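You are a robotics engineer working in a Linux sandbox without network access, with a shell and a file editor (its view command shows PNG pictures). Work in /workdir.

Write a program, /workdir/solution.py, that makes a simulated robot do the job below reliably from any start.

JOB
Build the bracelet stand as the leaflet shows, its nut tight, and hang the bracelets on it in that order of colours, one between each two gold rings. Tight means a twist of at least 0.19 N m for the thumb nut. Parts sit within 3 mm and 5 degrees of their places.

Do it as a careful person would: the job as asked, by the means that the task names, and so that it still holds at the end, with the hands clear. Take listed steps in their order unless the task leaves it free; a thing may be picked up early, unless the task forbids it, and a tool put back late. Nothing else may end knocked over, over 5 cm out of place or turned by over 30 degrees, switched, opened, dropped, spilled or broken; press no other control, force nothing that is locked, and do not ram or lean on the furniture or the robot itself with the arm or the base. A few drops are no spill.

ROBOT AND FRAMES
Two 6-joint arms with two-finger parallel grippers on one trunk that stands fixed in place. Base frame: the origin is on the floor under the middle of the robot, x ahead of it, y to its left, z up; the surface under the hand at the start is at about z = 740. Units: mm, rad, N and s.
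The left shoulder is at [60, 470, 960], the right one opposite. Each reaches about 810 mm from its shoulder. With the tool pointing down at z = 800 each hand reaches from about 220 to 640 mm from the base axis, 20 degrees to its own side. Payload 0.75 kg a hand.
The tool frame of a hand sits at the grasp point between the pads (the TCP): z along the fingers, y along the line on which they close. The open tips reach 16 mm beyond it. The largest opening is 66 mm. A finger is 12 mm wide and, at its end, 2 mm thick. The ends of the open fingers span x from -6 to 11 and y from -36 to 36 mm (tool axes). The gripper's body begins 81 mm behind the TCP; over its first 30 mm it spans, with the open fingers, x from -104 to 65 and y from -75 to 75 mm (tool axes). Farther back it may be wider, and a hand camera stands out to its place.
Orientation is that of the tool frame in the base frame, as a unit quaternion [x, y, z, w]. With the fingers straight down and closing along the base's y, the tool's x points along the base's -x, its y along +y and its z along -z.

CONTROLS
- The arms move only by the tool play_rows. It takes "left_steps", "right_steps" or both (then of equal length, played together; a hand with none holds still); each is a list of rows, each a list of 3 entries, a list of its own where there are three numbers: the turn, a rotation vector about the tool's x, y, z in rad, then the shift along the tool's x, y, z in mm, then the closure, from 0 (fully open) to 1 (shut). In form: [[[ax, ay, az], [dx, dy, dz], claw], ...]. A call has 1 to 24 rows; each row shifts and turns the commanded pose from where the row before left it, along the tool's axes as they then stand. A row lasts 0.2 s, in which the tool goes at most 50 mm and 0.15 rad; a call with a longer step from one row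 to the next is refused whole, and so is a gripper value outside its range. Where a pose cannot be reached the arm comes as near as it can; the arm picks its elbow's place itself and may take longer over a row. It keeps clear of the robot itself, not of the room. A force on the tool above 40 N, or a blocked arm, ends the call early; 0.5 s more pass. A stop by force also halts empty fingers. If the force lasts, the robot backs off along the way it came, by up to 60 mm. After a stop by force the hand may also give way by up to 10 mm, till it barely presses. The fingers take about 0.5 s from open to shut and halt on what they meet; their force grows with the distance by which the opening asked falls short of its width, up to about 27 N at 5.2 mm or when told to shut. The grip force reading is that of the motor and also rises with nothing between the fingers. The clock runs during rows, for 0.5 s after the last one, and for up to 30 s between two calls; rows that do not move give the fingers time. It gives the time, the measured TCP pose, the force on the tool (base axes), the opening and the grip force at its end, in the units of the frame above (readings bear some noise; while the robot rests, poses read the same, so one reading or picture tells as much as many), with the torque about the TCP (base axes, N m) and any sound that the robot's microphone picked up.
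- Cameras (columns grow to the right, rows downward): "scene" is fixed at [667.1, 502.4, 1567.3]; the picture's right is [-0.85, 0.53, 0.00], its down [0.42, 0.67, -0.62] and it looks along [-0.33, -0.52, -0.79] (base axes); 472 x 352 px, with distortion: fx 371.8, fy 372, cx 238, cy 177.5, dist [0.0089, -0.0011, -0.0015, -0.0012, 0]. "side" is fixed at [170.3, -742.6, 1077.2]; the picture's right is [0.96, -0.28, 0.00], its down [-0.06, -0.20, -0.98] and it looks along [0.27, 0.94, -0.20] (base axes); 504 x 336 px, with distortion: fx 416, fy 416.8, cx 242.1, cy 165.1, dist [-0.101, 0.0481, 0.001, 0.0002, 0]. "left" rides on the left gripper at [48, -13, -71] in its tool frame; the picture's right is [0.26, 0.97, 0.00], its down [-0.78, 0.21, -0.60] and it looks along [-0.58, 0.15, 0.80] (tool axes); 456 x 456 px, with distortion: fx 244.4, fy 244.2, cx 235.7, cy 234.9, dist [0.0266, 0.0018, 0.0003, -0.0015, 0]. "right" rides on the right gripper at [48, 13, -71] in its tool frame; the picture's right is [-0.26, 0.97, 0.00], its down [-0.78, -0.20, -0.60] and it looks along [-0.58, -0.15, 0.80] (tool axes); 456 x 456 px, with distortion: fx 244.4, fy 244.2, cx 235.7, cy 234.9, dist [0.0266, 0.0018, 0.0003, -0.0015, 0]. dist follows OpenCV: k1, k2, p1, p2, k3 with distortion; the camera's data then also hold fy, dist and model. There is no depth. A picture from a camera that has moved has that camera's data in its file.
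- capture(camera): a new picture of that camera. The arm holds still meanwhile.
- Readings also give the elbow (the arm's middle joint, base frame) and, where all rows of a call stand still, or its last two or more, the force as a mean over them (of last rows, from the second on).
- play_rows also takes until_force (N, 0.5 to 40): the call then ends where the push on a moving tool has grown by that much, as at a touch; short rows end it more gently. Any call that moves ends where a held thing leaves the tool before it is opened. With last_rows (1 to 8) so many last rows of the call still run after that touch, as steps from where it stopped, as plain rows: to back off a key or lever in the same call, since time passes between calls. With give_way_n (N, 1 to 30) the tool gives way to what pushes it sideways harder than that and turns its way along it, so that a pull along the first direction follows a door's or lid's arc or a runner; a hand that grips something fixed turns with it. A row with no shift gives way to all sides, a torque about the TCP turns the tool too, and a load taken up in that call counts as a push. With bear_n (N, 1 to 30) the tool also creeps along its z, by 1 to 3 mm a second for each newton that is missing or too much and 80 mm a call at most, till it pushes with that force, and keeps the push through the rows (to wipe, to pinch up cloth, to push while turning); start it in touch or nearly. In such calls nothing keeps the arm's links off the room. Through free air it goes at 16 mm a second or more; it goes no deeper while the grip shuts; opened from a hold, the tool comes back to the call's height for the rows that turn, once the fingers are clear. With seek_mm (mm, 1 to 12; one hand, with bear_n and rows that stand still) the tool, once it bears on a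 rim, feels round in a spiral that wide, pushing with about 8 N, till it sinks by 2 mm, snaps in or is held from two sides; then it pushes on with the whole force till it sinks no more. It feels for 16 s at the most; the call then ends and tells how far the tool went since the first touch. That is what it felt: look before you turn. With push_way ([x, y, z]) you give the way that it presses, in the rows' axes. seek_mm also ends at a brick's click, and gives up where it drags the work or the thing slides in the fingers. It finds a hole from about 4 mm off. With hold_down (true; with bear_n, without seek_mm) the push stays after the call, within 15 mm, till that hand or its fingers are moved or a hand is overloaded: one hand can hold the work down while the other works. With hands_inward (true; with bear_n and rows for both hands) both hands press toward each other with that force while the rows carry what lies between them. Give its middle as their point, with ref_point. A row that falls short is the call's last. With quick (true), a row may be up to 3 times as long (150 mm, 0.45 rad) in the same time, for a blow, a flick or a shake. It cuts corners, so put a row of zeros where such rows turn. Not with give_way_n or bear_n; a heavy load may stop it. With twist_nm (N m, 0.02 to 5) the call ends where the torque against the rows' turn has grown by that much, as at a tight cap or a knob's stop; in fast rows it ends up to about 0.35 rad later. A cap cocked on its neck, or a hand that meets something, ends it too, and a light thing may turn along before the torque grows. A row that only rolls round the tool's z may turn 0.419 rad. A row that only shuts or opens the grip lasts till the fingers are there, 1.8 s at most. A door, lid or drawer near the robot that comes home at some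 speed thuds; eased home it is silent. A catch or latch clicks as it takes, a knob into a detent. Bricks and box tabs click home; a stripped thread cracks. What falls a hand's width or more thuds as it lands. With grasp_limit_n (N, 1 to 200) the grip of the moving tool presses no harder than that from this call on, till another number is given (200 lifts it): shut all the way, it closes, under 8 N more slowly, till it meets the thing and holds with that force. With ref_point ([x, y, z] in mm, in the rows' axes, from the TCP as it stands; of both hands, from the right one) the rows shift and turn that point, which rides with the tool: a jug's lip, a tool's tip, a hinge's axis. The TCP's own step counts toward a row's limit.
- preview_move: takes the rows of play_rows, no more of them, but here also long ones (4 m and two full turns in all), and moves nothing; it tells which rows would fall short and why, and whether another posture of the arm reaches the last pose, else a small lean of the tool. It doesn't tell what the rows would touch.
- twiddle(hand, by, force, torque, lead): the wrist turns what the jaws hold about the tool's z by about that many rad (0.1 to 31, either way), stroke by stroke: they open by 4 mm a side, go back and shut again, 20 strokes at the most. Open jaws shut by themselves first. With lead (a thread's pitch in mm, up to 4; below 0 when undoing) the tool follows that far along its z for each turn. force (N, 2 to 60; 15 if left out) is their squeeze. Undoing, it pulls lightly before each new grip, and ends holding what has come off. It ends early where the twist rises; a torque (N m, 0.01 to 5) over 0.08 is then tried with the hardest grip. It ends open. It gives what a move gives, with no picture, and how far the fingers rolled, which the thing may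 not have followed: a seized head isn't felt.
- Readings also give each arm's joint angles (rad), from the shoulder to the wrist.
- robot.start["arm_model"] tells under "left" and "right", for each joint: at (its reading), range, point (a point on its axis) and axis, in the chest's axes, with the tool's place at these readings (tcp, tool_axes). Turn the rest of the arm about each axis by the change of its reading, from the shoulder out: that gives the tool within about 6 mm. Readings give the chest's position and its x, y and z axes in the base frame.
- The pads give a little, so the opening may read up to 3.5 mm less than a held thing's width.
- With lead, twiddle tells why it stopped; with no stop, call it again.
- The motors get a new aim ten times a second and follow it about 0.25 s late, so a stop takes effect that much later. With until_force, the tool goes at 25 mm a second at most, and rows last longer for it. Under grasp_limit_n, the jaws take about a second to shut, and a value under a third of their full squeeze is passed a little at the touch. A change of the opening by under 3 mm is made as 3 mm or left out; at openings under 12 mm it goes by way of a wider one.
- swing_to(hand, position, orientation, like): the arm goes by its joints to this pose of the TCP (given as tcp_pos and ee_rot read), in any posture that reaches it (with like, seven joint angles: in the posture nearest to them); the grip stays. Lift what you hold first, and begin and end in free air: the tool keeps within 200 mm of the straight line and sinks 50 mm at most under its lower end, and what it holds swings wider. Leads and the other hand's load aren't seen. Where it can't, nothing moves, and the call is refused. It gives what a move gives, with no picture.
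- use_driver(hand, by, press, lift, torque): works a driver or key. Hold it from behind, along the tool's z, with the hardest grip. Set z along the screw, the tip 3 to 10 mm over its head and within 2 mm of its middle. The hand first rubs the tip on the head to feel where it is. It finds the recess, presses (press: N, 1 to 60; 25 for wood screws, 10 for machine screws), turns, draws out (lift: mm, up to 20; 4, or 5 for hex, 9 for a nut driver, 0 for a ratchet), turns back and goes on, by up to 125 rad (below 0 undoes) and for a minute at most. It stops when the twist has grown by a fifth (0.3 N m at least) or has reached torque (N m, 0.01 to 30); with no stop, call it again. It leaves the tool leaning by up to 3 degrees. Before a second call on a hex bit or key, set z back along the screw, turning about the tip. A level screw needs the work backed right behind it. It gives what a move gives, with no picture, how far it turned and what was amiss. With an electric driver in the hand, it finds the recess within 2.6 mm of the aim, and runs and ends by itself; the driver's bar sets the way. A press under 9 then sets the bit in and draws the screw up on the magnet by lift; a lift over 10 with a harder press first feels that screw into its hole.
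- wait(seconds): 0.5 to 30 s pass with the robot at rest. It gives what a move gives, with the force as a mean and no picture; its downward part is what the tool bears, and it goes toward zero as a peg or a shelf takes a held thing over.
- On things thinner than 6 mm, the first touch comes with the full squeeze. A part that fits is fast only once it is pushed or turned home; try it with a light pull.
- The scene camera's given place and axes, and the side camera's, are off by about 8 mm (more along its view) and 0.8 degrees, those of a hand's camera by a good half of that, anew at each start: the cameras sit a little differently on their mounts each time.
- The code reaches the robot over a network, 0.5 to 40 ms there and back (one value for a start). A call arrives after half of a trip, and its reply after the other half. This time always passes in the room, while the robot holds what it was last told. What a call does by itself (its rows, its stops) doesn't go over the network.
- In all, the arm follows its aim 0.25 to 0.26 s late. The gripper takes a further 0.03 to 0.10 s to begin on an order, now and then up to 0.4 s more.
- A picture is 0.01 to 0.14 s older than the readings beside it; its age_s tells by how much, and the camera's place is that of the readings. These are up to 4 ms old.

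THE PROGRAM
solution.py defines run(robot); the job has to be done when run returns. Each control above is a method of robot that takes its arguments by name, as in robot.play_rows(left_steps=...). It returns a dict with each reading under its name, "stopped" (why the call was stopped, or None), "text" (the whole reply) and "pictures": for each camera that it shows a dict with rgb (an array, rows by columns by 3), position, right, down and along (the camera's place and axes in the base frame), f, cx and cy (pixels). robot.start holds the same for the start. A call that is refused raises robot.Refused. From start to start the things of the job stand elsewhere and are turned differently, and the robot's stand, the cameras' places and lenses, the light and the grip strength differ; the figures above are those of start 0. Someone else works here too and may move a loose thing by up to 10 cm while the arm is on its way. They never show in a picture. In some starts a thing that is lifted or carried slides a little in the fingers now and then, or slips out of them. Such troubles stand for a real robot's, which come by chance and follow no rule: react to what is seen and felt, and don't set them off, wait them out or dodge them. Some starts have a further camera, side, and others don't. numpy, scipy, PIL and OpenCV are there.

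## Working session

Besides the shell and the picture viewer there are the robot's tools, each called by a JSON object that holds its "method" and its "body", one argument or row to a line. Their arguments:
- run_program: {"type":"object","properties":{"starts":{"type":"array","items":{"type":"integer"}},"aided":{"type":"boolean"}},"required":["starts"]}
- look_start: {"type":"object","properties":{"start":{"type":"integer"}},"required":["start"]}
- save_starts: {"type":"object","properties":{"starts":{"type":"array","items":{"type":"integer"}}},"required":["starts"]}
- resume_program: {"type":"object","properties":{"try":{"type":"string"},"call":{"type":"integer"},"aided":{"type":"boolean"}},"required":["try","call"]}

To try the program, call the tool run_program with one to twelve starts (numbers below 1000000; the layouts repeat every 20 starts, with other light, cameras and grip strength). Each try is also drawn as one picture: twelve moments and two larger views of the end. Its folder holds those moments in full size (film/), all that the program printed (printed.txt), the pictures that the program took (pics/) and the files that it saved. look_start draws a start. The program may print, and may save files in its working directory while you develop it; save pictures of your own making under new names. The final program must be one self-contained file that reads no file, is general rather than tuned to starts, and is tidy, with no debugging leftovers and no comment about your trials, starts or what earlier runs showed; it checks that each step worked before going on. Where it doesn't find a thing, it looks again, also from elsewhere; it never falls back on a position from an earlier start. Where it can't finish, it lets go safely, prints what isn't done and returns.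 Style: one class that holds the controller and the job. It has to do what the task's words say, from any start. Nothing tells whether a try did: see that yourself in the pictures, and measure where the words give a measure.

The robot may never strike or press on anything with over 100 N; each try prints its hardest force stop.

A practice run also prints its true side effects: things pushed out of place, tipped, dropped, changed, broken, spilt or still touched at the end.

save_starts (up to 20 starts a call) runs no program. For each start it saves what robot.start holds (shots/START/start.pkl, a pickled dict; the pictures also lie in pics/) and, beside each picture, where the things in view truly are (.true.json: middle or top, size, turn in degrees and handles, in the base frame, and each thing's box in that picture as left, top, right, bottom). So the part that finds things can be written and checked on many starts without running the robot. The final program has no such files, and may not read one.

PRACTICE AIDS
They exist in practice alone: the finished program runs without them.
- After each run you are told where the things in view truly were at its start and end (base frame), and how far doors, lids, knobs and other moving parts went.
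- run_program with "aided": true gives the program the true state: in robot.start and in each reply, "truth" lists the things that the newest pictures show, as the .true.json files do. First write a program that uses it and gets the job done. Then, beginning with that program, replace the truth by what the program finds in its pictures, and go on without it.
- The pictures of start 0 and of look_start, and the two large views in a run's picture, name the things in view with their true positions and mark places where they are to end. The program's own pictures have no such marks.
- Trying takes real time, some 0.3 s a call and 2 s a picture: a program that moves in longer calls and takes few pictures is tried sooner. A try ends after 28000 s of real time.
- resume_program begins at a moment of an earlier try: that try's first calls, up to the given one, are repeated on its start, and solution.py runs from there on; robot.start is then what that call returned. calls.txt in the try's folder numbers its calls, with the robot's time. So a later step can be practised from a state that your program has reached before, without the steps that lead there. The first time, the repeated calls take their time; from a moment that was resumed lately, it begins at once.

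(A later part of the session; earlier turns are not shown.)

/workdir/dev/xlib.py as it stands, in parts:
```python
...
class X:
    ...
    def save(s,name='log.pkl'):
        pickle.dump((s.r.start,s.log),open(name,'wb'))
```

View /workdir/runs/077_start341/film.png

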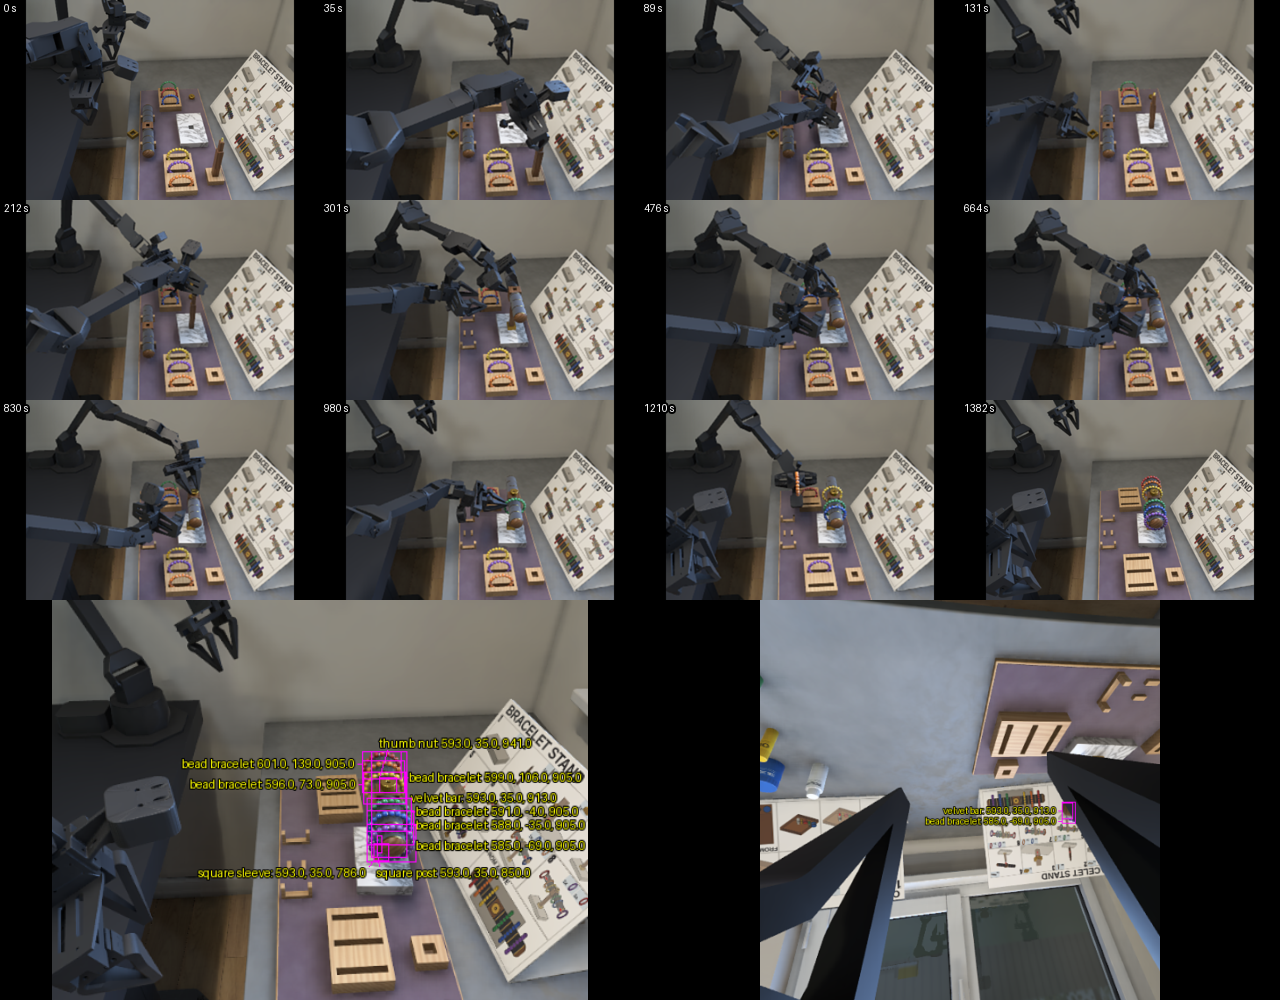

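View /workdir/runs/077_start340/film.png

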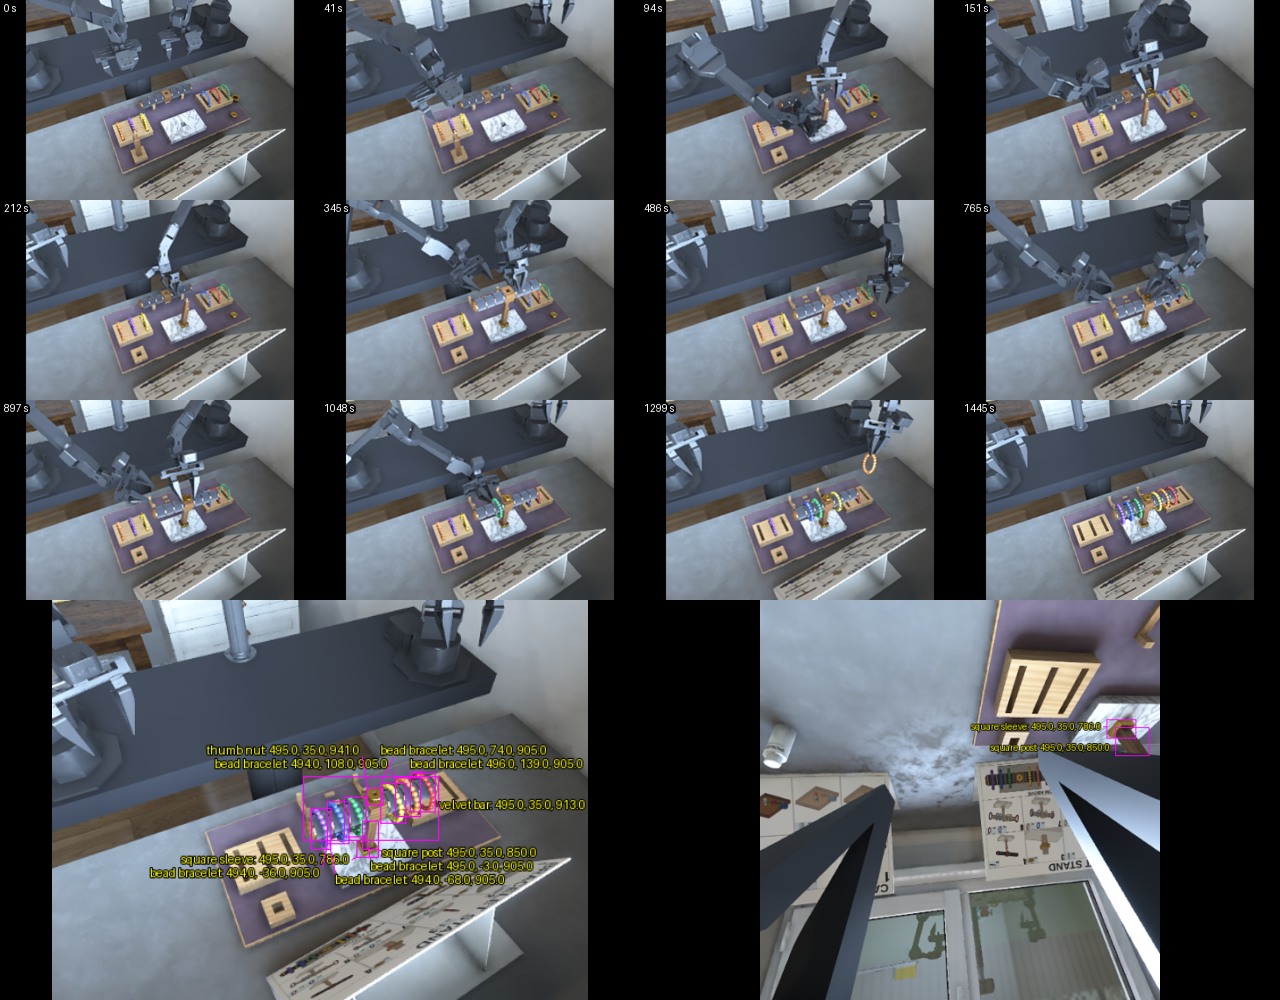

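```bash
cd /workdir && ls runs/077_start341 && cat runs/077_start341/printed.txt; ls runs/077_start341/pics | tail -5; grep -n "twist" runs/077_start341/calls.txt | cut -c1-260 | tail -40
```

```text
calls.txt
film
film.png
pics
printed.txt
solution.py
783_left.png
790_left.json
790_left.png
791_right.json
791_right.png
```

```bash
cd /workdir && ls runs/077_start341/film && python -c "
from PIL import Image
a=Image.open('runs/077_start341/film.png').crop((320,730,460,910)).resize((700,900),Image.LANCZOS)
b=Image.open('runs/077_start345/film.png')
print(b.size)
c=Image.open('runs/077_start341/film.png').crop((1020,770,1120,860)).resize((600,540),Image.LANCZOS)
m=Image.new('RGB',(1300,900)); m.paste(a,(0,0)); m.paste(c,(700,0)); m.save('v/a.png')
"; cat dev/x_clumsy.py | head -60; ls runs | wc -l
```

```text
00_0s.png
01_35s.png
02_89s.png
03_131s.png
04_212s.png
05_301s.png
06_476s.png
07_664s.png
08_830s.png
09_980s.png
10_1210s.png
11_1382s.png
(1280, 1000)
class Clumsy(Debug):
    cap=3000
    def follow(s,hand,path,**o):
        for name in s.held(hand):
            if name in s.plan:
                s.plan[name]-=len(path)
                if s.plan[name]<0:
                    k=max(1,len(path)+s.plan.pop(name)); super().follow(hand,path[:k],**o)
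                    print('DROP',name,np.round(s.P(name,'board')[:3])); s.say('DROP',name,s.P(name,'board'))
                    s.robot.play_rows(**{hand+'_steps':[[[0,0,0],[0,0,0],1-min(s.width(hand)+12,66)/66]]*5})
                    s.set_opening(hand,0); path=path[k:] or path[-1:]
        return super().follow(hand,path,**o)
    def persist(s,step,name):
        if not s.plan: raise Enough('enough')
        super().persist(step,name)
    def say(s,*a):
        s.note(*a)
        if a[0]=='TROUBLE': print('[%d]'%s.reading['clock'],a[2],a[3][-3:])
PLANS=[('nut','green','yellow')]
def run(robot):
    b=Clumsy(robot); r=np.random.default_rng(int(abs(robot.start['left_tcp_pos'][0])*10)+SEED)
    b.plan={n:int(r.integers(3,35 if n=='nut' else 110)) for n in PLANS[r.integers(len(PLANS))]}; print(b.plan)
    trial(b,lambda b:b.work())
SEED=1
253
```

View /workdir/v/a.png

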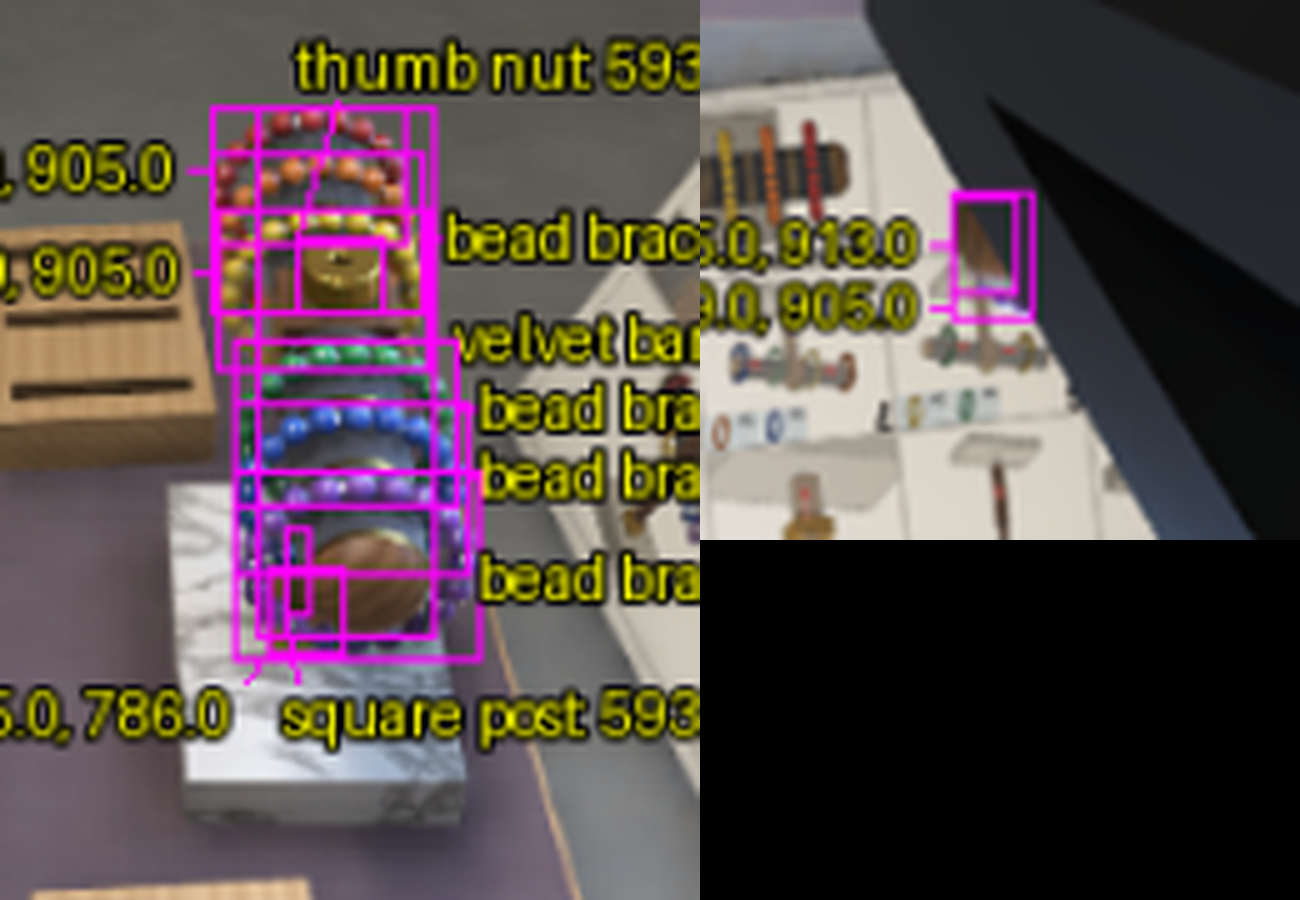

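```bash
cd /workdir && python -c "
from PIL import Image
import numpy as np, cv2
a=Image.open('runs/077_start341/film/00_0s.png').convert('RGB'); b=Image.open('runs/077_start341/film/11_1382s.png').convert('RGB'); c=Image.open('runs/077_start341/film/05_301s.png').convert('RGB')
print(a.size)
W,H=a.size
box=(int(W*.5),int(H*.5),int(W*.75),int(H*.82))
m=Image.new('RGB',(1500,500))
for i,x in enumerate((a,c,b)): m.paste(x.crop(box).resize((500,500),Image.LANCZOS),(500*i,0))
m.save('v/a.png')
"; sed -n 1,5p runs/077_start341/calls.txt | cut -c1-200; awk 'NR>380 && NR<520' runs/077_start341/calls.txt | cut -c1-110 | tail -60
```

```text
(640, 400)
1 0.0 s capture
2 0.3 s capture
3 0.5 s capture
4 7.3 s play_rows
5 8.9 s play_rows
460 865.3 s capture
461 866.8 s play_rows
462 866.8 s capture
463 868.5 s play_rows
464 868.5 s capture
465 869.9 s play_rows
466 872.0 s play_rows
467 873.4 s play_rows
468 876.1 s play_rows
469 877.4 s play_rows
470 882.0 s play_rows
471 887.6 s play_rows
472 889.1 s play_rows
473 889.1 s capture
474 889.3 s capture
475 895.5 s play_rows
476 898.4 s play_rows
477 899.7 s play_rows
478 905.2 s play_rows
479 905.3 s capture
480 907.7 s play_rows
481 907.7 s capture
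482 910.8 s play_rows
483 910.8 s capture
484 912.2 s play_rows
485 912.2 s capture
486 915.9 s play_rows
487 915.9 s capture
488 922.0 s play_rows
489 925.9 s play_rows
490 925.9 s capture
491 927.4 s play_rows
492 933.1 s play_rows
493 934.6 s play_rows
494 934.7 s capture
495 937.1 s play_rows
496 937.2 s capture
497 940.2 s play_rows
498 940.3 s capture
499 941.7 s play_rows
500 941.7 s capture
501 943.6 s play_rows
502 946.4 s play_rows
503 952.0 s play_rows
504 953.1 s play_rows
505 953.1 s capture
506 959.6 s play_rows
507 965.1 s play_rows
508 968.9 s play_rows
509 968.9 s capture
510 971.5 s play_rows
511 971.5 s capture
512 974.4 s play_rows
513 974.5 s capture
514 979.9 s play_rows
515 979.9 s capture
516 981.6 s play_rows
517 981.6 s capture
518 983.1 s play_rows
519 983.1 s capture
```

View /workdir/v/a.png

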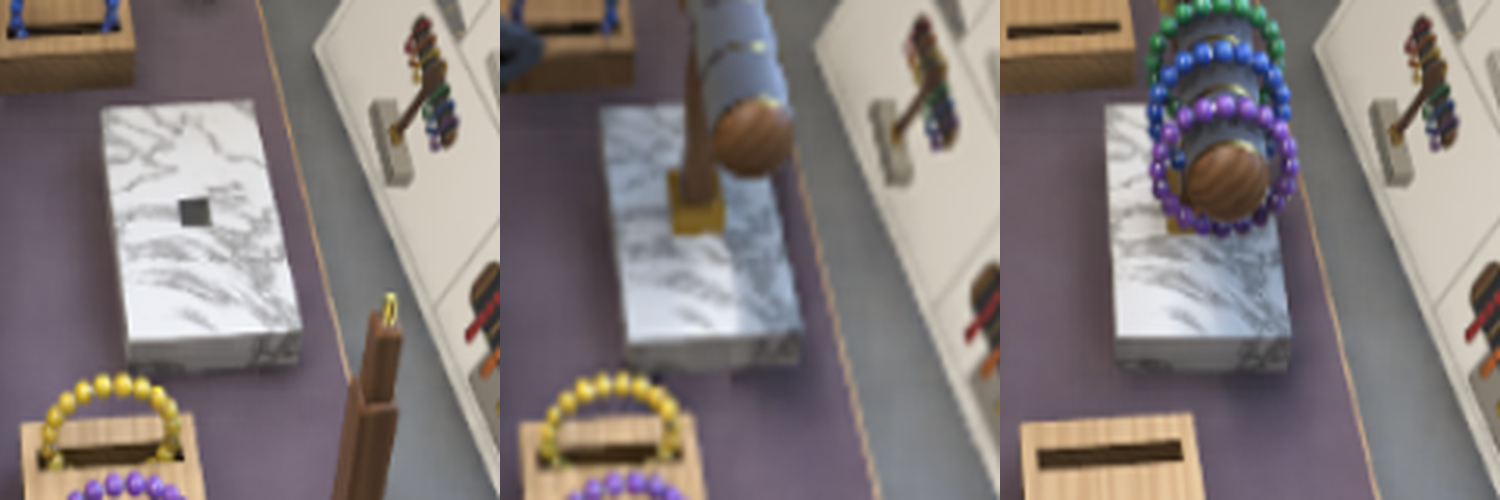

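```bash
cd /workdir && for d in runs/077_start34[2-9] runs/077_start35*; do rm -rf $d/pics; done; du -sh runs; cmp solution.py v/final_077.py && echo same
```

```text
2.1G	runs
same
```

{"method": "run_program", "body": {
  "starts": [350,351,352,353,354,355,357,359,361,365,367,378]
}}

```text
start 350: the program ran to its end; ended at 1443 s after 826 calls; force stops 0; side effects: none; picture: runs/078_start350/film.png
truly, at the start (base frame, mm): square post middle [538.0, -175.0, 846.0], turned -90.0 degrees; square sleeve middle [523.0, -130.0, 760.0], turned -167.0 degrees; velvet bar middle [330.0, 35.0, 780.0], turned -90.0 degrees; bead bracelet middle [427.0, 230.0, 792.0], turned -90.0 degrees; bead bracelet middle [427.0, -210.0, 792.0], turned -91.0 degrees; bead bracelet middle [427.0, -110.0, 792.0], turned -91.0 degrees; bead bracelet middle [427.0, 280.0, 792.0], turned -90.0 degrees; bead bracelet middle [427.0, 180.0, 792.0], turned -90.0 degrees; bead bracelet middle [427.0, -160.0, 792.0], turned -91.0 degrees; thumb nut middle [543.0, 244.0, 760.0], turned 48.0 degrees; bracelet board middle [435.0, 35.0, 761.0], turned -90.0 degrees; marble foot middle [495.0, 35.0, 765.0], turned -90.0 degrees; bracelet stand leaflet middle [732.0, 46.0, 873.0], turned -99.0 degrees
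truly, at the end (base frame, mm): square post middle [495.0, 35.0, 850.0], turned -91.0 degrees; square sleeve middle [495.0, 35.0, 786.0], turned -91.0 degrees; velvet bar middle [495.0, 35.0, 913.0], turned -89.0 degrees; bead bracelet middle [493.0, 139.0, 905.0], turned 2.0 degrees; bead bracelet middle [493.0, 107.0, 905.0], turned -178.0 degrees; bead bracelet middle [494.0, 74.0, 905.0], turned -178.0 degrees; bead bracelet middle [497.0, -3.0, 905.0], turned -179.0 degrees; bead bracelet middle [496.0, -36.0, 905.0], turned -179.0 degrees; bead bracelet middle [497.0, -69.0, 905.0], turned 0.0 degrees; thumb nut middle [495.0, 35.0, 941.0], turned 91.0 degrees
Mishap: the sleeve has slipped out of the fingers.

start 351: the program ran to its end; ended at 1563 s after 927 calls; force stops 0; side effects: none; picture: runs/078_start351/film.png
truly, at the start (base frame, mm): square post middle [538.0, -175.0, 846.0], turned -90.0 degrees; square sleeve middle [427.0, 324.0, 760.0], turned -13.0 degrees; velvet bar middle [330.0, 35.0, 780.0], turned -90.0 degrees; bead bracelet middle [427.0, 230.0, 792.0], turned -171.0 degrees; bead bracelet middle [427.0, -210.0, 792.0], turned -171.0 degrees; bead bracelet middle [427.0, -110.0, 792.0], turned -171.0 degrees; bead bracelet middle [427.0, 280.0, 792.0], turned -171.0 degrees; bead bracelet middle [427.0, 180.0, 792.0], turned -171.0 degrees; bead bracelet middle [427.0, -160.0, 792.0], turned -171.0 degrees; thumb nut middle [546.0, 260.0, 760.0], turned -81.0 degrees; bracelet board middle [435.0, 35.0, 761.0], turned -90.0 degrees; marble foot middle [495.0, 35.0, 765.0], turned -90.0 degrees; bracelet stand leaflet middle [732.0, 117.0, 873.0], turned -84.0 degrees
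truly, at the end (base frame, mm): square post middle [495.0, 35.0, 850.0], turned -90.0 degrees; square sleeve middle [495.0, 35.0, 786.0], turned 89.0 degrees; velvet bar middle [495.0, 35.0, 913.0], turned -90.0 degrees; bead bracelet middle [495.0, 140.0, 905.0], turned 2.0 degrees; bead bracelet middle [496.0, 106.0, 905.0], turned -180.0 degrees; bead bracelet middle [496.0, 74.0, 905.0], turned -180.0 degrees; bead bracelet middle [495.0, -5.0, 905.0], turned 179.0 degrees; bead bracelet middle [495.0, -36.0, 905.0], turned 179.0 degrees; bead bracelet middle [495.0, -69.0, 905.0], turned -1.0 degrees; thumb nut middle [495.0, 35.0, 941.0], turned -38.0 degrees; oil vial middle [445.0, -645.0, 774.0], turned -90.0 degrees
Mishap: the post has turned in the fingers.
Mishap: the post does not go in.

start 352: the program ran to its end; ended at 1279 s after 755 calls; force stops 0; side effects: none; picture: runs/078_start352/film.png
truly, at the start (base frame, mm): square post middle [538.0, -175.0, 846.0], turned -90.0 degrees; square sleeve middle [304.0, 223.0, 760.0], turned -95.0 degrees; velvet bar middle [330.0, 35.0, 780.0], turned -90.0 degrees; bead bracelet middle [427.0, 230.0, 792.0], turned -171.0 degrees; bead bracelet middle [427.0, -210.0, 792.0], turned -171.0 degrees; bead bracelet middle [427.0, -110.0, 792.0], turned -171.0 degrees; bead bracelet middle [427.0, 280.0, 792.0], turned -171.0 degrees; bead bracelet middle [427.0, 180.0, 792.0], turned -171.0 degrees; bead bracelet middle [427.0, -160.0, 792.0], turned -171.0 degrees; thumb nut middle [520.0, 263.0, 760.0], turned 146.0 degrees; bracelet board middle [435.0, 35.0, 761.0], turned -90.0 degrees; marble foot middle [495.0, 35.0, 765.0], turned -90.0 degrees; bracelet stand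 leaflet middle [731.0, 85.0, 873.0], turned -98.0 degrees
truly, at the end (base frame, mm): square post middle [495.0, 35.0, 850.0], turned -91.0 degrees; square sleeve middle [495.0, 35.0, 786.0], turned -1.0 degrees; velvet bar middle [495.0, 35.0, 913.0], turned -90.0 degrees; bead bracelet middle [494.0, 138.0, 905.0], turned 0.0 degrees; bead bracelet middle [495.0, 106.0, 905.0], turned -178.0 degrees; bead bracelet middle [495.0, 72.0, 905.0], turned -178.0 degrees; bead bracelet middle [496.0, -6.0, 905.0], turned -180.0 degrees; bead bracelet middle [496.0, -38.0, 905.0], turned 180.0 degrees; bead bracelet middle [496.0, -71.0, 905.0], turned -3.0 degrees; thumb nut middle [495.0, 35.0, 941.0], turned -161.0 degrees

start 353: the program ran to its end; ended at 1543 s after 880 calls; force stops 0; side effects: none; picture: runs/078_start353/film.png
truly, at the start (base frame, mm): square post middle [538.0, -175.0, 846.0], turned -90.0 degrees; square sleeve middle [514.0, 320.0, 760.0], turned -81.0 degrees; velvet bar middle [330.0, 35.0, 780.0], turned -90.0 degrees; bead bracelet middle [427.0, 230.0, 792.0], turned -172.0 degrees; bead bracelet middle [427.0, -210.0, 792.0], turned -172.0 degrees; bead bracelet middle [427.0, -110.0, 792.0], turned -172.0 degrees; bead bracelet middle [427.0, 280.0, 792.0], turned -172.0 degrees; bead bracelet middle [427.0, 180.0, 792.0], turned -172.0 degrees; bead bracelet middle [427.0, -160.0, 792.0], turned -172.0 degrees; thumb nut middle [535.0, 260.0, 760.0], turned 90.0 degrees; bracelet board middle [435.0, 35.0, 761.0], turned -90.0 degrees; marble foot middle [495.0, 35.0, 765.0], turned -90.0 degrees; bracelet stand leaflet middle [706.0, 86.0, 873.0], turned -92.0 degrees
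truly, at the end (base frame, mm): square post middle [495.0, 35.0, 850.0], turned -90.0 degrees; square sleeve middle [495.0, 35.0, 786.0], turned -1.0 degrees; velvet bar middle [495.0, 35.0, 913.0], turned -90.0 degrees; bead bracelet middle [495.0, 139.0, 905.0], turned 0.0 degrees; bead bracelet middle [495.0, 108.0, 905.0], turned -180.0 degrees; bead bracelet middle [495.0, 75.0, 905.0], turned -179.0 degrees; bead bracelet middle [495.0, -3.0, 905.0], turned 180.0 degrees; bead bracelet middle [496.0, -36.0, 905.0], turned 180.0 degrees; bead bracelet middle [495.0, -68.0, 905.0], turned 0.0 degrees; thumb nut middle [495.0, 35.0, 941.0], turned 141.0 degrees
Mishap: the nut has slipped out of the fingers.

start 354: the program ran to its end; ended at 1535 s after 849 calls; force stops 0; side effects: none; picture: runs/078_start354/film.png
truly, at the start (base frame, mm): square post middle [538.0, -175.0, 846.0], turned -90.0 degrees; square sleeve middle [583.0, 50.0, 757.0], turned -139.0 degrees; velvet bar middle [330.0, 35.0, 780.0], turned -90.0 degrees; bead bracelet middle [427.0, 230.0, 792.0], turned -177.0 degrees; bead bracelet middle [427.0, -210.0, 792.0], turned -177.0 degrees; bead bracelet middle [427.0, -110.0, 792.0], turned -177.0 degrees; bead bracelet middle [427.0, 280.0, 792.0], turned -177.0 degrees; bead bracelet middle [427.0, 180.0, 792.0], turned -177.0 degrees; bead bracelet middle [427.0, -160.0, 792.0], turned -177.0 degrees; thumb nut middle [535.0, 260.0, 760.0], turned 90.0 degrees; bracelet board middle [435.0, 35.0, 761.0], turned -90.0 degrees; marble foot middle [495.0, 35.0, 765.0], turned -90.0 degrees
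truly, at the end (base frame, mm): square post middle [495.0, 35.0, 850.0], turned -91.0 degrees; square sleeve middle [495.0, 35.0, 786.0], turned 179.0 degrees; velvet bar middle [495.0, 35.0, 913.0], turned -91.0 degrees; bead bracelet middle [496.0, 139.0, 905.0], turned 0.0 degrees; bead bracelet middle [496.0, 108.0, 905.0], turned 180.0 degrees; bead bracelet middle [496.0, 74.0, 905.0], turned 179.0 degrees; bead bracelet middle [495.0, -3.0, 905.0], turned 178.0 degrees; bead bracelet middle [494.0, -35.0, 905.0], turned 178.0 degrees; bead bracelet middle [493.0, -69.0, 905.0], turned -3.0 degrees; thumb nut middle [495.0, 35.0, 941.0], turned 126.0 degrees; oil vial middle [445.0, -645.0, 774.0], turned -90.0 degrees
Mishap: the bar has slipped out of the fingers.
Mishap: the nut has slipped out of the fingers.
Mishap: the nut has slipped out of the fingers.

start 355: the program ran to its end; ended at 1356 s after 769 calls; force stops 0; side effects: none; picture: runs/078_start355/film.png
truly, at the start (base frame, mm): square post middle [538.0, -175.0, 846.0], turned -90.0 degrees; square sleeve middle [573.0, 333.0, 755.0], turned -19.0 degrees; velvet bar middle [330.0, 35.0, 780.0], turned -90.0 degrees; bead bracelet middle [427.0, 230.0, 792.0], turned -173.0 degrees; bead bracelet middle [427.0, -210.0, 792.0], turned -173.0 degrees; bead bracelet middle [427.0, -110.0, 792.0], turned -173.0 degrees; bead bracelet middle [427.0, 280.0, 792.0], turned -173.0 degrees; bead bracelet middle [427.0, 180.0, 792.0], turned -173.0 degrees; bead bracelet middle [427.0, -160.0, 792.0], turned -173.0 degrees; thumb nut middle [535.0, 260.0, 760.0], turned 90.0 degrees; bracelet board middle [435.0, 35.0, 761.0], turned -90.0 degrees; marble foot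 middle [495.0, 35.0, 765.0], turned -90.0 degrees; polish bottle middle [545.0, -610.0, 781.0], turned -90.0 degrees; oil vial middle [445.0, -645.0, 774.0], turned -90.0 degrees; bracelet stand leaflet middle [732.0, 100.0, 873.0], turned -88.0 degrees
truly, at the end (base frame, mm): square post middle [495.0, 35.0, 850.0], turned -91.0 degrees; square sleeve middle [495.0, 35.0, 786.0], turned -91.0 degrees; velvet bar middle [495.0, 35.0, 913.0], turned -90.0 degrees; bead bracelet middle [494.0, 139.0, 905.0], turned 1.0 degrees; bead bracelet middle [494.0, 106.0, 905.0], turned -179.0 degrees; bead bracelet middle [495.0, 73.0, 905.0], turned -178.0 degrees; bead bracelet middle [495.0, -5.0, 905.0], turned 180.0 degrees; bead bracelet middle [495.0, -36.0, 905.0], turned 179.0 degrees; bead bracelet middle [495.0, -69.0, 905.0], turned -2.0 degrees; thumb nut middle [495.0, 35.0, 941.0], turned 111.0 degrees; oil vial middle [445.0, -645.0, 774.0], turned -90.0 degrees

start 357: the program ran to its end; ended at 1233 s after 694 calls; force stops 0; side effects: none; picture: runs/078_start357/film.png
truly, at the start (base frame, mm): square post middle [538.0, -175.0, 846.0], turned -90.0 degrees; square sleeve middle [477.0, 345.0, 748.0], turned 176.0 degrees; velvet bar middle [330.0, 35.0, 780.0], turned -90.0 degrees; bead bracelet middle [427.0, 230.0, 792.0], turned -177.0 degrees; bead bracelet middle [427.0, -210.0, 792.0], turned -177.0 degrees; bead bracelet middle [427.0, -110.0, 792.0], turned -177.0 degrees; bead bracelet middle [427.0, 280.0, 792.0], turned -177.0 degrees; bead bracelet middle [427.0, 180.0, 792.0], turned -177.0 degrees; bead bracelet middle [427.0, -160.0, 792.0], turned -177.0 degrees; thumb nut middle [554.0,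 276.0, 760.0], turned 72.0 degrees; bracelet board middle [435.0, 35.0, 761.0], turned -90.0 degrees; marble foot middle [495.0, 35.0, 765.0], turned -90.0 degrees; bracelet stand leaflet middle [725.0, 23.0, 873.0], turned -87.0 degrees
truly, at the end (base frame, mm): square post middle [495.0, 35.0, 850.0], turned -91.0 degrees; square sleeve middle [495.0, 35.0, 786.0], turned 179.0 degrees; velvet bar middle [495.0, 35.0, 913.0], turned -89.0 degrees; bead bracelet middle [493.0, 138.0, 905.0], turned 1.0 degrees; bead bracelet middle [494.0, 105.0, 905.0], turned -178.0 degrees; bead bracelet middle [494.0, 72.0, 905.0], turned -178.0 degrees; bead bracelet middle [496.0, -4.0, 905.0], turned -179.0 degrees; bead bracelet middle [496.0, -36.0, 905.0], turned -180.0 degrees; bead bracelet middle [496.0, -69.0, 905.0], turned -2.0 degrees; thumb nut middle [495.0, 35.0, 941.0], turned 115.0 degrees; oil vial middle [445.0, -645.0, 774.0], turned -90.0 degrees

start 359: the program ran to its end; ended at 1450 s after 846 calls; force stops 0; side effects: none; picture: runs/078_start359/film.png
truly, at the start (base frame, mm): square post middle [538.0, -175.0, 846.0], turned -90.0 degrees; square sleeve middle [509.0, 350.0, 748.0], turned 143.0 degrees; velvet bar middle [330.0, 35.0, 780.0], turned -90.0 degrees; bead bracelet middle [427.0, 230.0, 792.0], turned -177.0 degrees; bead bracelet middle [427.0, -210.0, 792.0], turned -177.0 degrees; bead bracelet middle [427.0, -110.0, 792.0], turned -177.0 degrees; bead bracelet middle [427.0, 280.0, 792.0], turned -177.0 degrees; bead bracelet middle [427.0, 180.0, 792.0], turned -177.0 degrees; bead bracelet middle [427.0, -160.0, 792.0], turned -177.0 degrees; thumb nut middle [518.0, 278.0, 760.0],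 turned -109.0 degrees; bracelet board middle [435.0, 35.0, 761.0], turned -90.0 degrees; marble foot middle [495.0, 35.0, 765.0], turned -90.0 degrees
truly, at the end (base frame, mm): square post middle [495.0, 35.0, 850.0], turned -92.0 degrees; square sleeve middle [495.0, 35.0, 786.0], turned 179.0 degrees; velvet bar middle [495.0, 35.0, 913.0], turned -90.0 degrees; bead bracelet middle [494.0, 139.0, 905.0], turned 2.0 degrees; bead bracelet middle [495.0, 107.0, 905.0], turned -179.0 degrees; bead bracelet middle [494.0, 73.0, 905.0], turned -179.0 degrees; bead bracelet middle [495.0, -3.0, 905.0], turned 179.0 degrees; bead bracelet middle [494.0, -35.0, 905.0], turned 180.0 degrees; bead bracelet middle [495.0, -68.0, 905.0], turned -1.0 degrees; thumb nut middle [495.0, 35.0, 941.0], turned -50.0 degrees; oil vial middle [445.0, -645.0, 774.0], turned -90.0 degrees
Mishap: the sleeve is not where it should be.

start 361: the program ran to its end; ended at 1471 s after 828 calls; force stops 0; side effects: none; picture: runs/078_start361/film.png
truly, at the start (base frame, mm): square post middle [638.0, -175.0, 846.0], turned -90.0 degrees; square sleeve middle [370.0, 42.0, 748.0], turned 132.0 degrees; velvet bar middle [430.0, 35.0, 780.0], turned -90.0 degrees; bead bracelet middle [527.0, 230.0, 792.0], turned -178.0 degrees; bead bracelet middle [527.0, -210.0, 792.0], turned -178.0 degrees; bead bracelet middle [527.0, -110.0, 792.0], turned -178.0 degrees; bead bracelet middle [527.0, 280.0, 792.0], turned -178.0 degrees; bead bracelet middle [527.0, 180.0, 792.0], turned -178.0 degrees; bead bracelet middle [527.0, -160.0, 792.0], turned -178.0 degrees; thumb nut middle [631.0, 245.0, 760.0], turned -30.0 degrees; bracelet board middle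 [535.0, 35.0, 761.0], turned -90.0 degrees; marble foot middle [595.0, 35.0, 765.0], turned -90.0 degrees
truly, at the end (base frame, mm): square post middle [595.0, 35.0, 850.0], turned -90.0 degrees; square sleeve middle [595.0, 35.0, 786.0], turned 179.0 degrees; velvet bar middle [595.0, 35.0, 913.0], turned -90.0 degrees; bead bracelet middle [595.0, 139.0, 905.0], turned 1.0 degrees; bead bracelet middle [595.0, 107.0, 905.0], turned -179.0 degrees; bead bracelet middle [594.0, 73.0, 905.0], turned -179.0 degrees; bead bracelet middle [596.0, -3.0, 905.0], turned 179.0 degrees; bead bracelet middle [595.0, -36.0, 905.0], turned 180.0 degrees; bead bracelet middle [595.0, -68.0, 905.0], turned 0.0 degrees; thumb nut middle [595.0, 35.0, 941.0], turned -171.0 degrees

start 365: the program ran to its end; ended at 1469 s after 826 calls; force stops 0; side effects: none; picture: runs/078_start365/film.png
truly, at the start (base frame, mm): square post middle [638.0, -175.0, 846.0], turned -90.0 degrees; square sleeve middle [564.0, 356.0, 748.0], turned 64.0 degrees; velvet bar middle [430.0, 35.0, 780.0], turned -90.0 degrees; bead bracelet middle [527.0, 230.0, 792.0], turned -178.0 degrees; bead bracelet middle [527.0, -210.0, 792.0], turned -178.0 degrees; bead bracelet middle [527.0, -110.0, 792.0], turned -178.0 degrees; bead bracelet middle [527.0, 280.0, 792.0], turned -178.0 degrees; bead bracelet middle [527.0, 180.0, 792.0], turned -178.0 degrees; bead bracelet middle [527.0, -160.0, 792.0], turned -178.0 degrees; thumb nut middle [635.0, 260.0, 760.0], turned 90.0 degrees; bracelet board middle [535.0, 35.0, 761.0], turned -90.0 degrees; marble foot middle [595.0, 35.0, 765.0], turned -90.0 degrees
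truly, at the end (base frame, mm): square post middle [595.0, 35.0, 850.0], turned -90.0 degrees; square sleeve middle [594.0, 35.0, 786.0], turned 90.0 degrees; velvet bar middle [594.0, 35.0, 913.0], turned -90.0 degrees; bead bracelet middle [595.0, 138.0, 905.0], turned -1.0 degrees; bead bracelet middle [595.0, 106.0, 905.0], turned -179.0 degrees; bead bracelet middle [596.0, 74.0, 905.0], turned -179.0 degrees; bead bracelet middle [595.0, -4.0, 905.0], turned 179.0 degrees; bead bracelet middle [594.0, -37.0, 905.0], turned 179.0 degrees; bead bracelet middle [594.0, -70.0, 905.0], turned -3.0 degrees; thumb nut middle [595.0, 35.0, 941.0], turned 162.0 degrees

start 367: the program ran to its end; ended at 1293 s after 734 calls; force stops 0; side effects: none; picture: runs/078_start367/film.png
truly, at the start (base frame, mm): square post middle [588.0, -125.0, 846.0], turned -90.0 degrees; square sleeve middle [634.0, 311.0, 756.0], turned -90.0 degrees; velvet bar middle [380.0, 85.0, 780.0], turned -90.0 degrees; bead bracelet middle [477.0, 280.0, 792.0], turned -173.0 degrees; bead bracelet middle [477.0, -160.0, 792.0], turned -173.0 degrees; bead bracelet middle [477.0, -60.0, 792.0], turned -173.0 degrees; bead bracelet middle [477.0, 330.0, 792.0], turned -173.0 degrees; bead bracelet middle [477.0, 230.0, 792.0], turned -173.0 degrees; bead bracelet middle [477.0, -110.0, 792.0], turned -173.0 degrees; thumb nut middle [578.0, 330.0, 760.0], turned 36.0 degrees; bracelet board middle [485.0, 85.0, 761.0], turned -90.0 degrees; marble foot middle [545.0, 85.0, 765.0], turned -90.0 degrees
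truly, at the end (base frame, mm): square post middle [545.0, 85.0, 850.0], turned -91.0 degrees; square sleeve middle [545.0, 85.0, 786.0], turned 179.0 degrees; velvet bar middle [545.0, 85.0, 913.0], turned -89.0 degrees; bead bracelet middle [544.0, 189.0, 905.0], turned 2.0 degrees; bead bracelet middle [544.0, 155.0, 905.0], turned -179.0 degrees; bead bracelet middle [545.0, 124.0, 905.0], turned 2.0 degrees; bead bracelet middle [546.0, 47.0, 905.0], turned -179.0 degrees; bead bracelet middle [547.0, 14.0, 905.0], turned -179.0 degrees; bead bracelet middle [547.0, -19.0, 905.0], turned -2.0 degrees; thumb nut middle [545.0, 85.0, 941.0], turned 61.0 degrees; oil vial middle [495.0, -595.0, 774.0], turned -90.0 degrees; bracelet board middle [485.0, 85.0, 761.0], turned -90.0 degrees

start 378: the program ran to its end; ended at 1302 s after 713 calls; force stops 0; side effects: none; picture: runs/078_start378/film.png
truly, at the start (base frame, mm): square post middle [538.0, -125.0, 846.0], turned -90.0 degrees; square sleeve middle [533.0, 256.0, 760.0], turned -105.0 degrees; velvet bar middle [330.0, 85.0, 780.0], turned -90.0 degrees; bead bracelet middle [427.0, 280.0, 792.0], turned -174.0 degrees; bead bracelet middle [427.0, -160.0, 792.0], turned -174.0 degrees; bead bracelet middle [427.0, -60.0, 792.0], turned -174.0 degrees; bead bracelet middle [427.0, 330.0, 792.0], turned -174.0 degrees; bead bracelet middle [427.0, 230.0, 792.0], turned -174.0 degrees; bead bracelet middle [427.0, -110.0, 792.0], turned -174.0 degrees; thumb nut middle [535.0, 310.0, 760.0], turned 90.0 degrees; bracelet board middle [435.0, 85.0, 761.0], turned -90.0 degrees; marble foot middle [495.0, 85.0, 765.0], turned -90.0 degrees; bracelet stand leaflet middle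 [723.0, 103.0, 873.0], turned -98.0 degrees
truly, at the end (base frame, mm): square post middle [495.0, 85.0, 850.0], turned -1.0 degrees; square sleeve middle [495.0, 85.0, 786.0], turned -1.0 degrees; velvet bar middle [495.0, 85.0, 913.0], turned -91.0 degrees; bead bracelet middle [498.0, 188.0, 905.0], turned 0.0 degrees; bead bracelet middle [497.0, 157.0, 905.0], turned 178.0 degrees; bead bracelet middle [496.0, 125.0, 905.0], turned -1.0 degrees; bead bracelet middle [495.0, 46.0, 905.0], turned -1.0 degrees; bead bracelet middle [494.0, 14.0, 905.0], turned -1.0 degrees; bead bracelet middle [493.0, -18.0, 905.0], turned -2.0 degrees; thumb nut middle [495.0, 85.0, 941.0], turned 118.0 degrees; oil vial middle [445.0, -595.0, 774.0], turned -90.0 degrees; bracelet board middle [435.0, 85.0, 761.0], turned -90.0 degrees; polish bottle middle [545.0, -560.0, 781.0], turned -90.0 degrees; marble foot middle [495.0, 85.0, 765.0], turned -90.0 degrees
```

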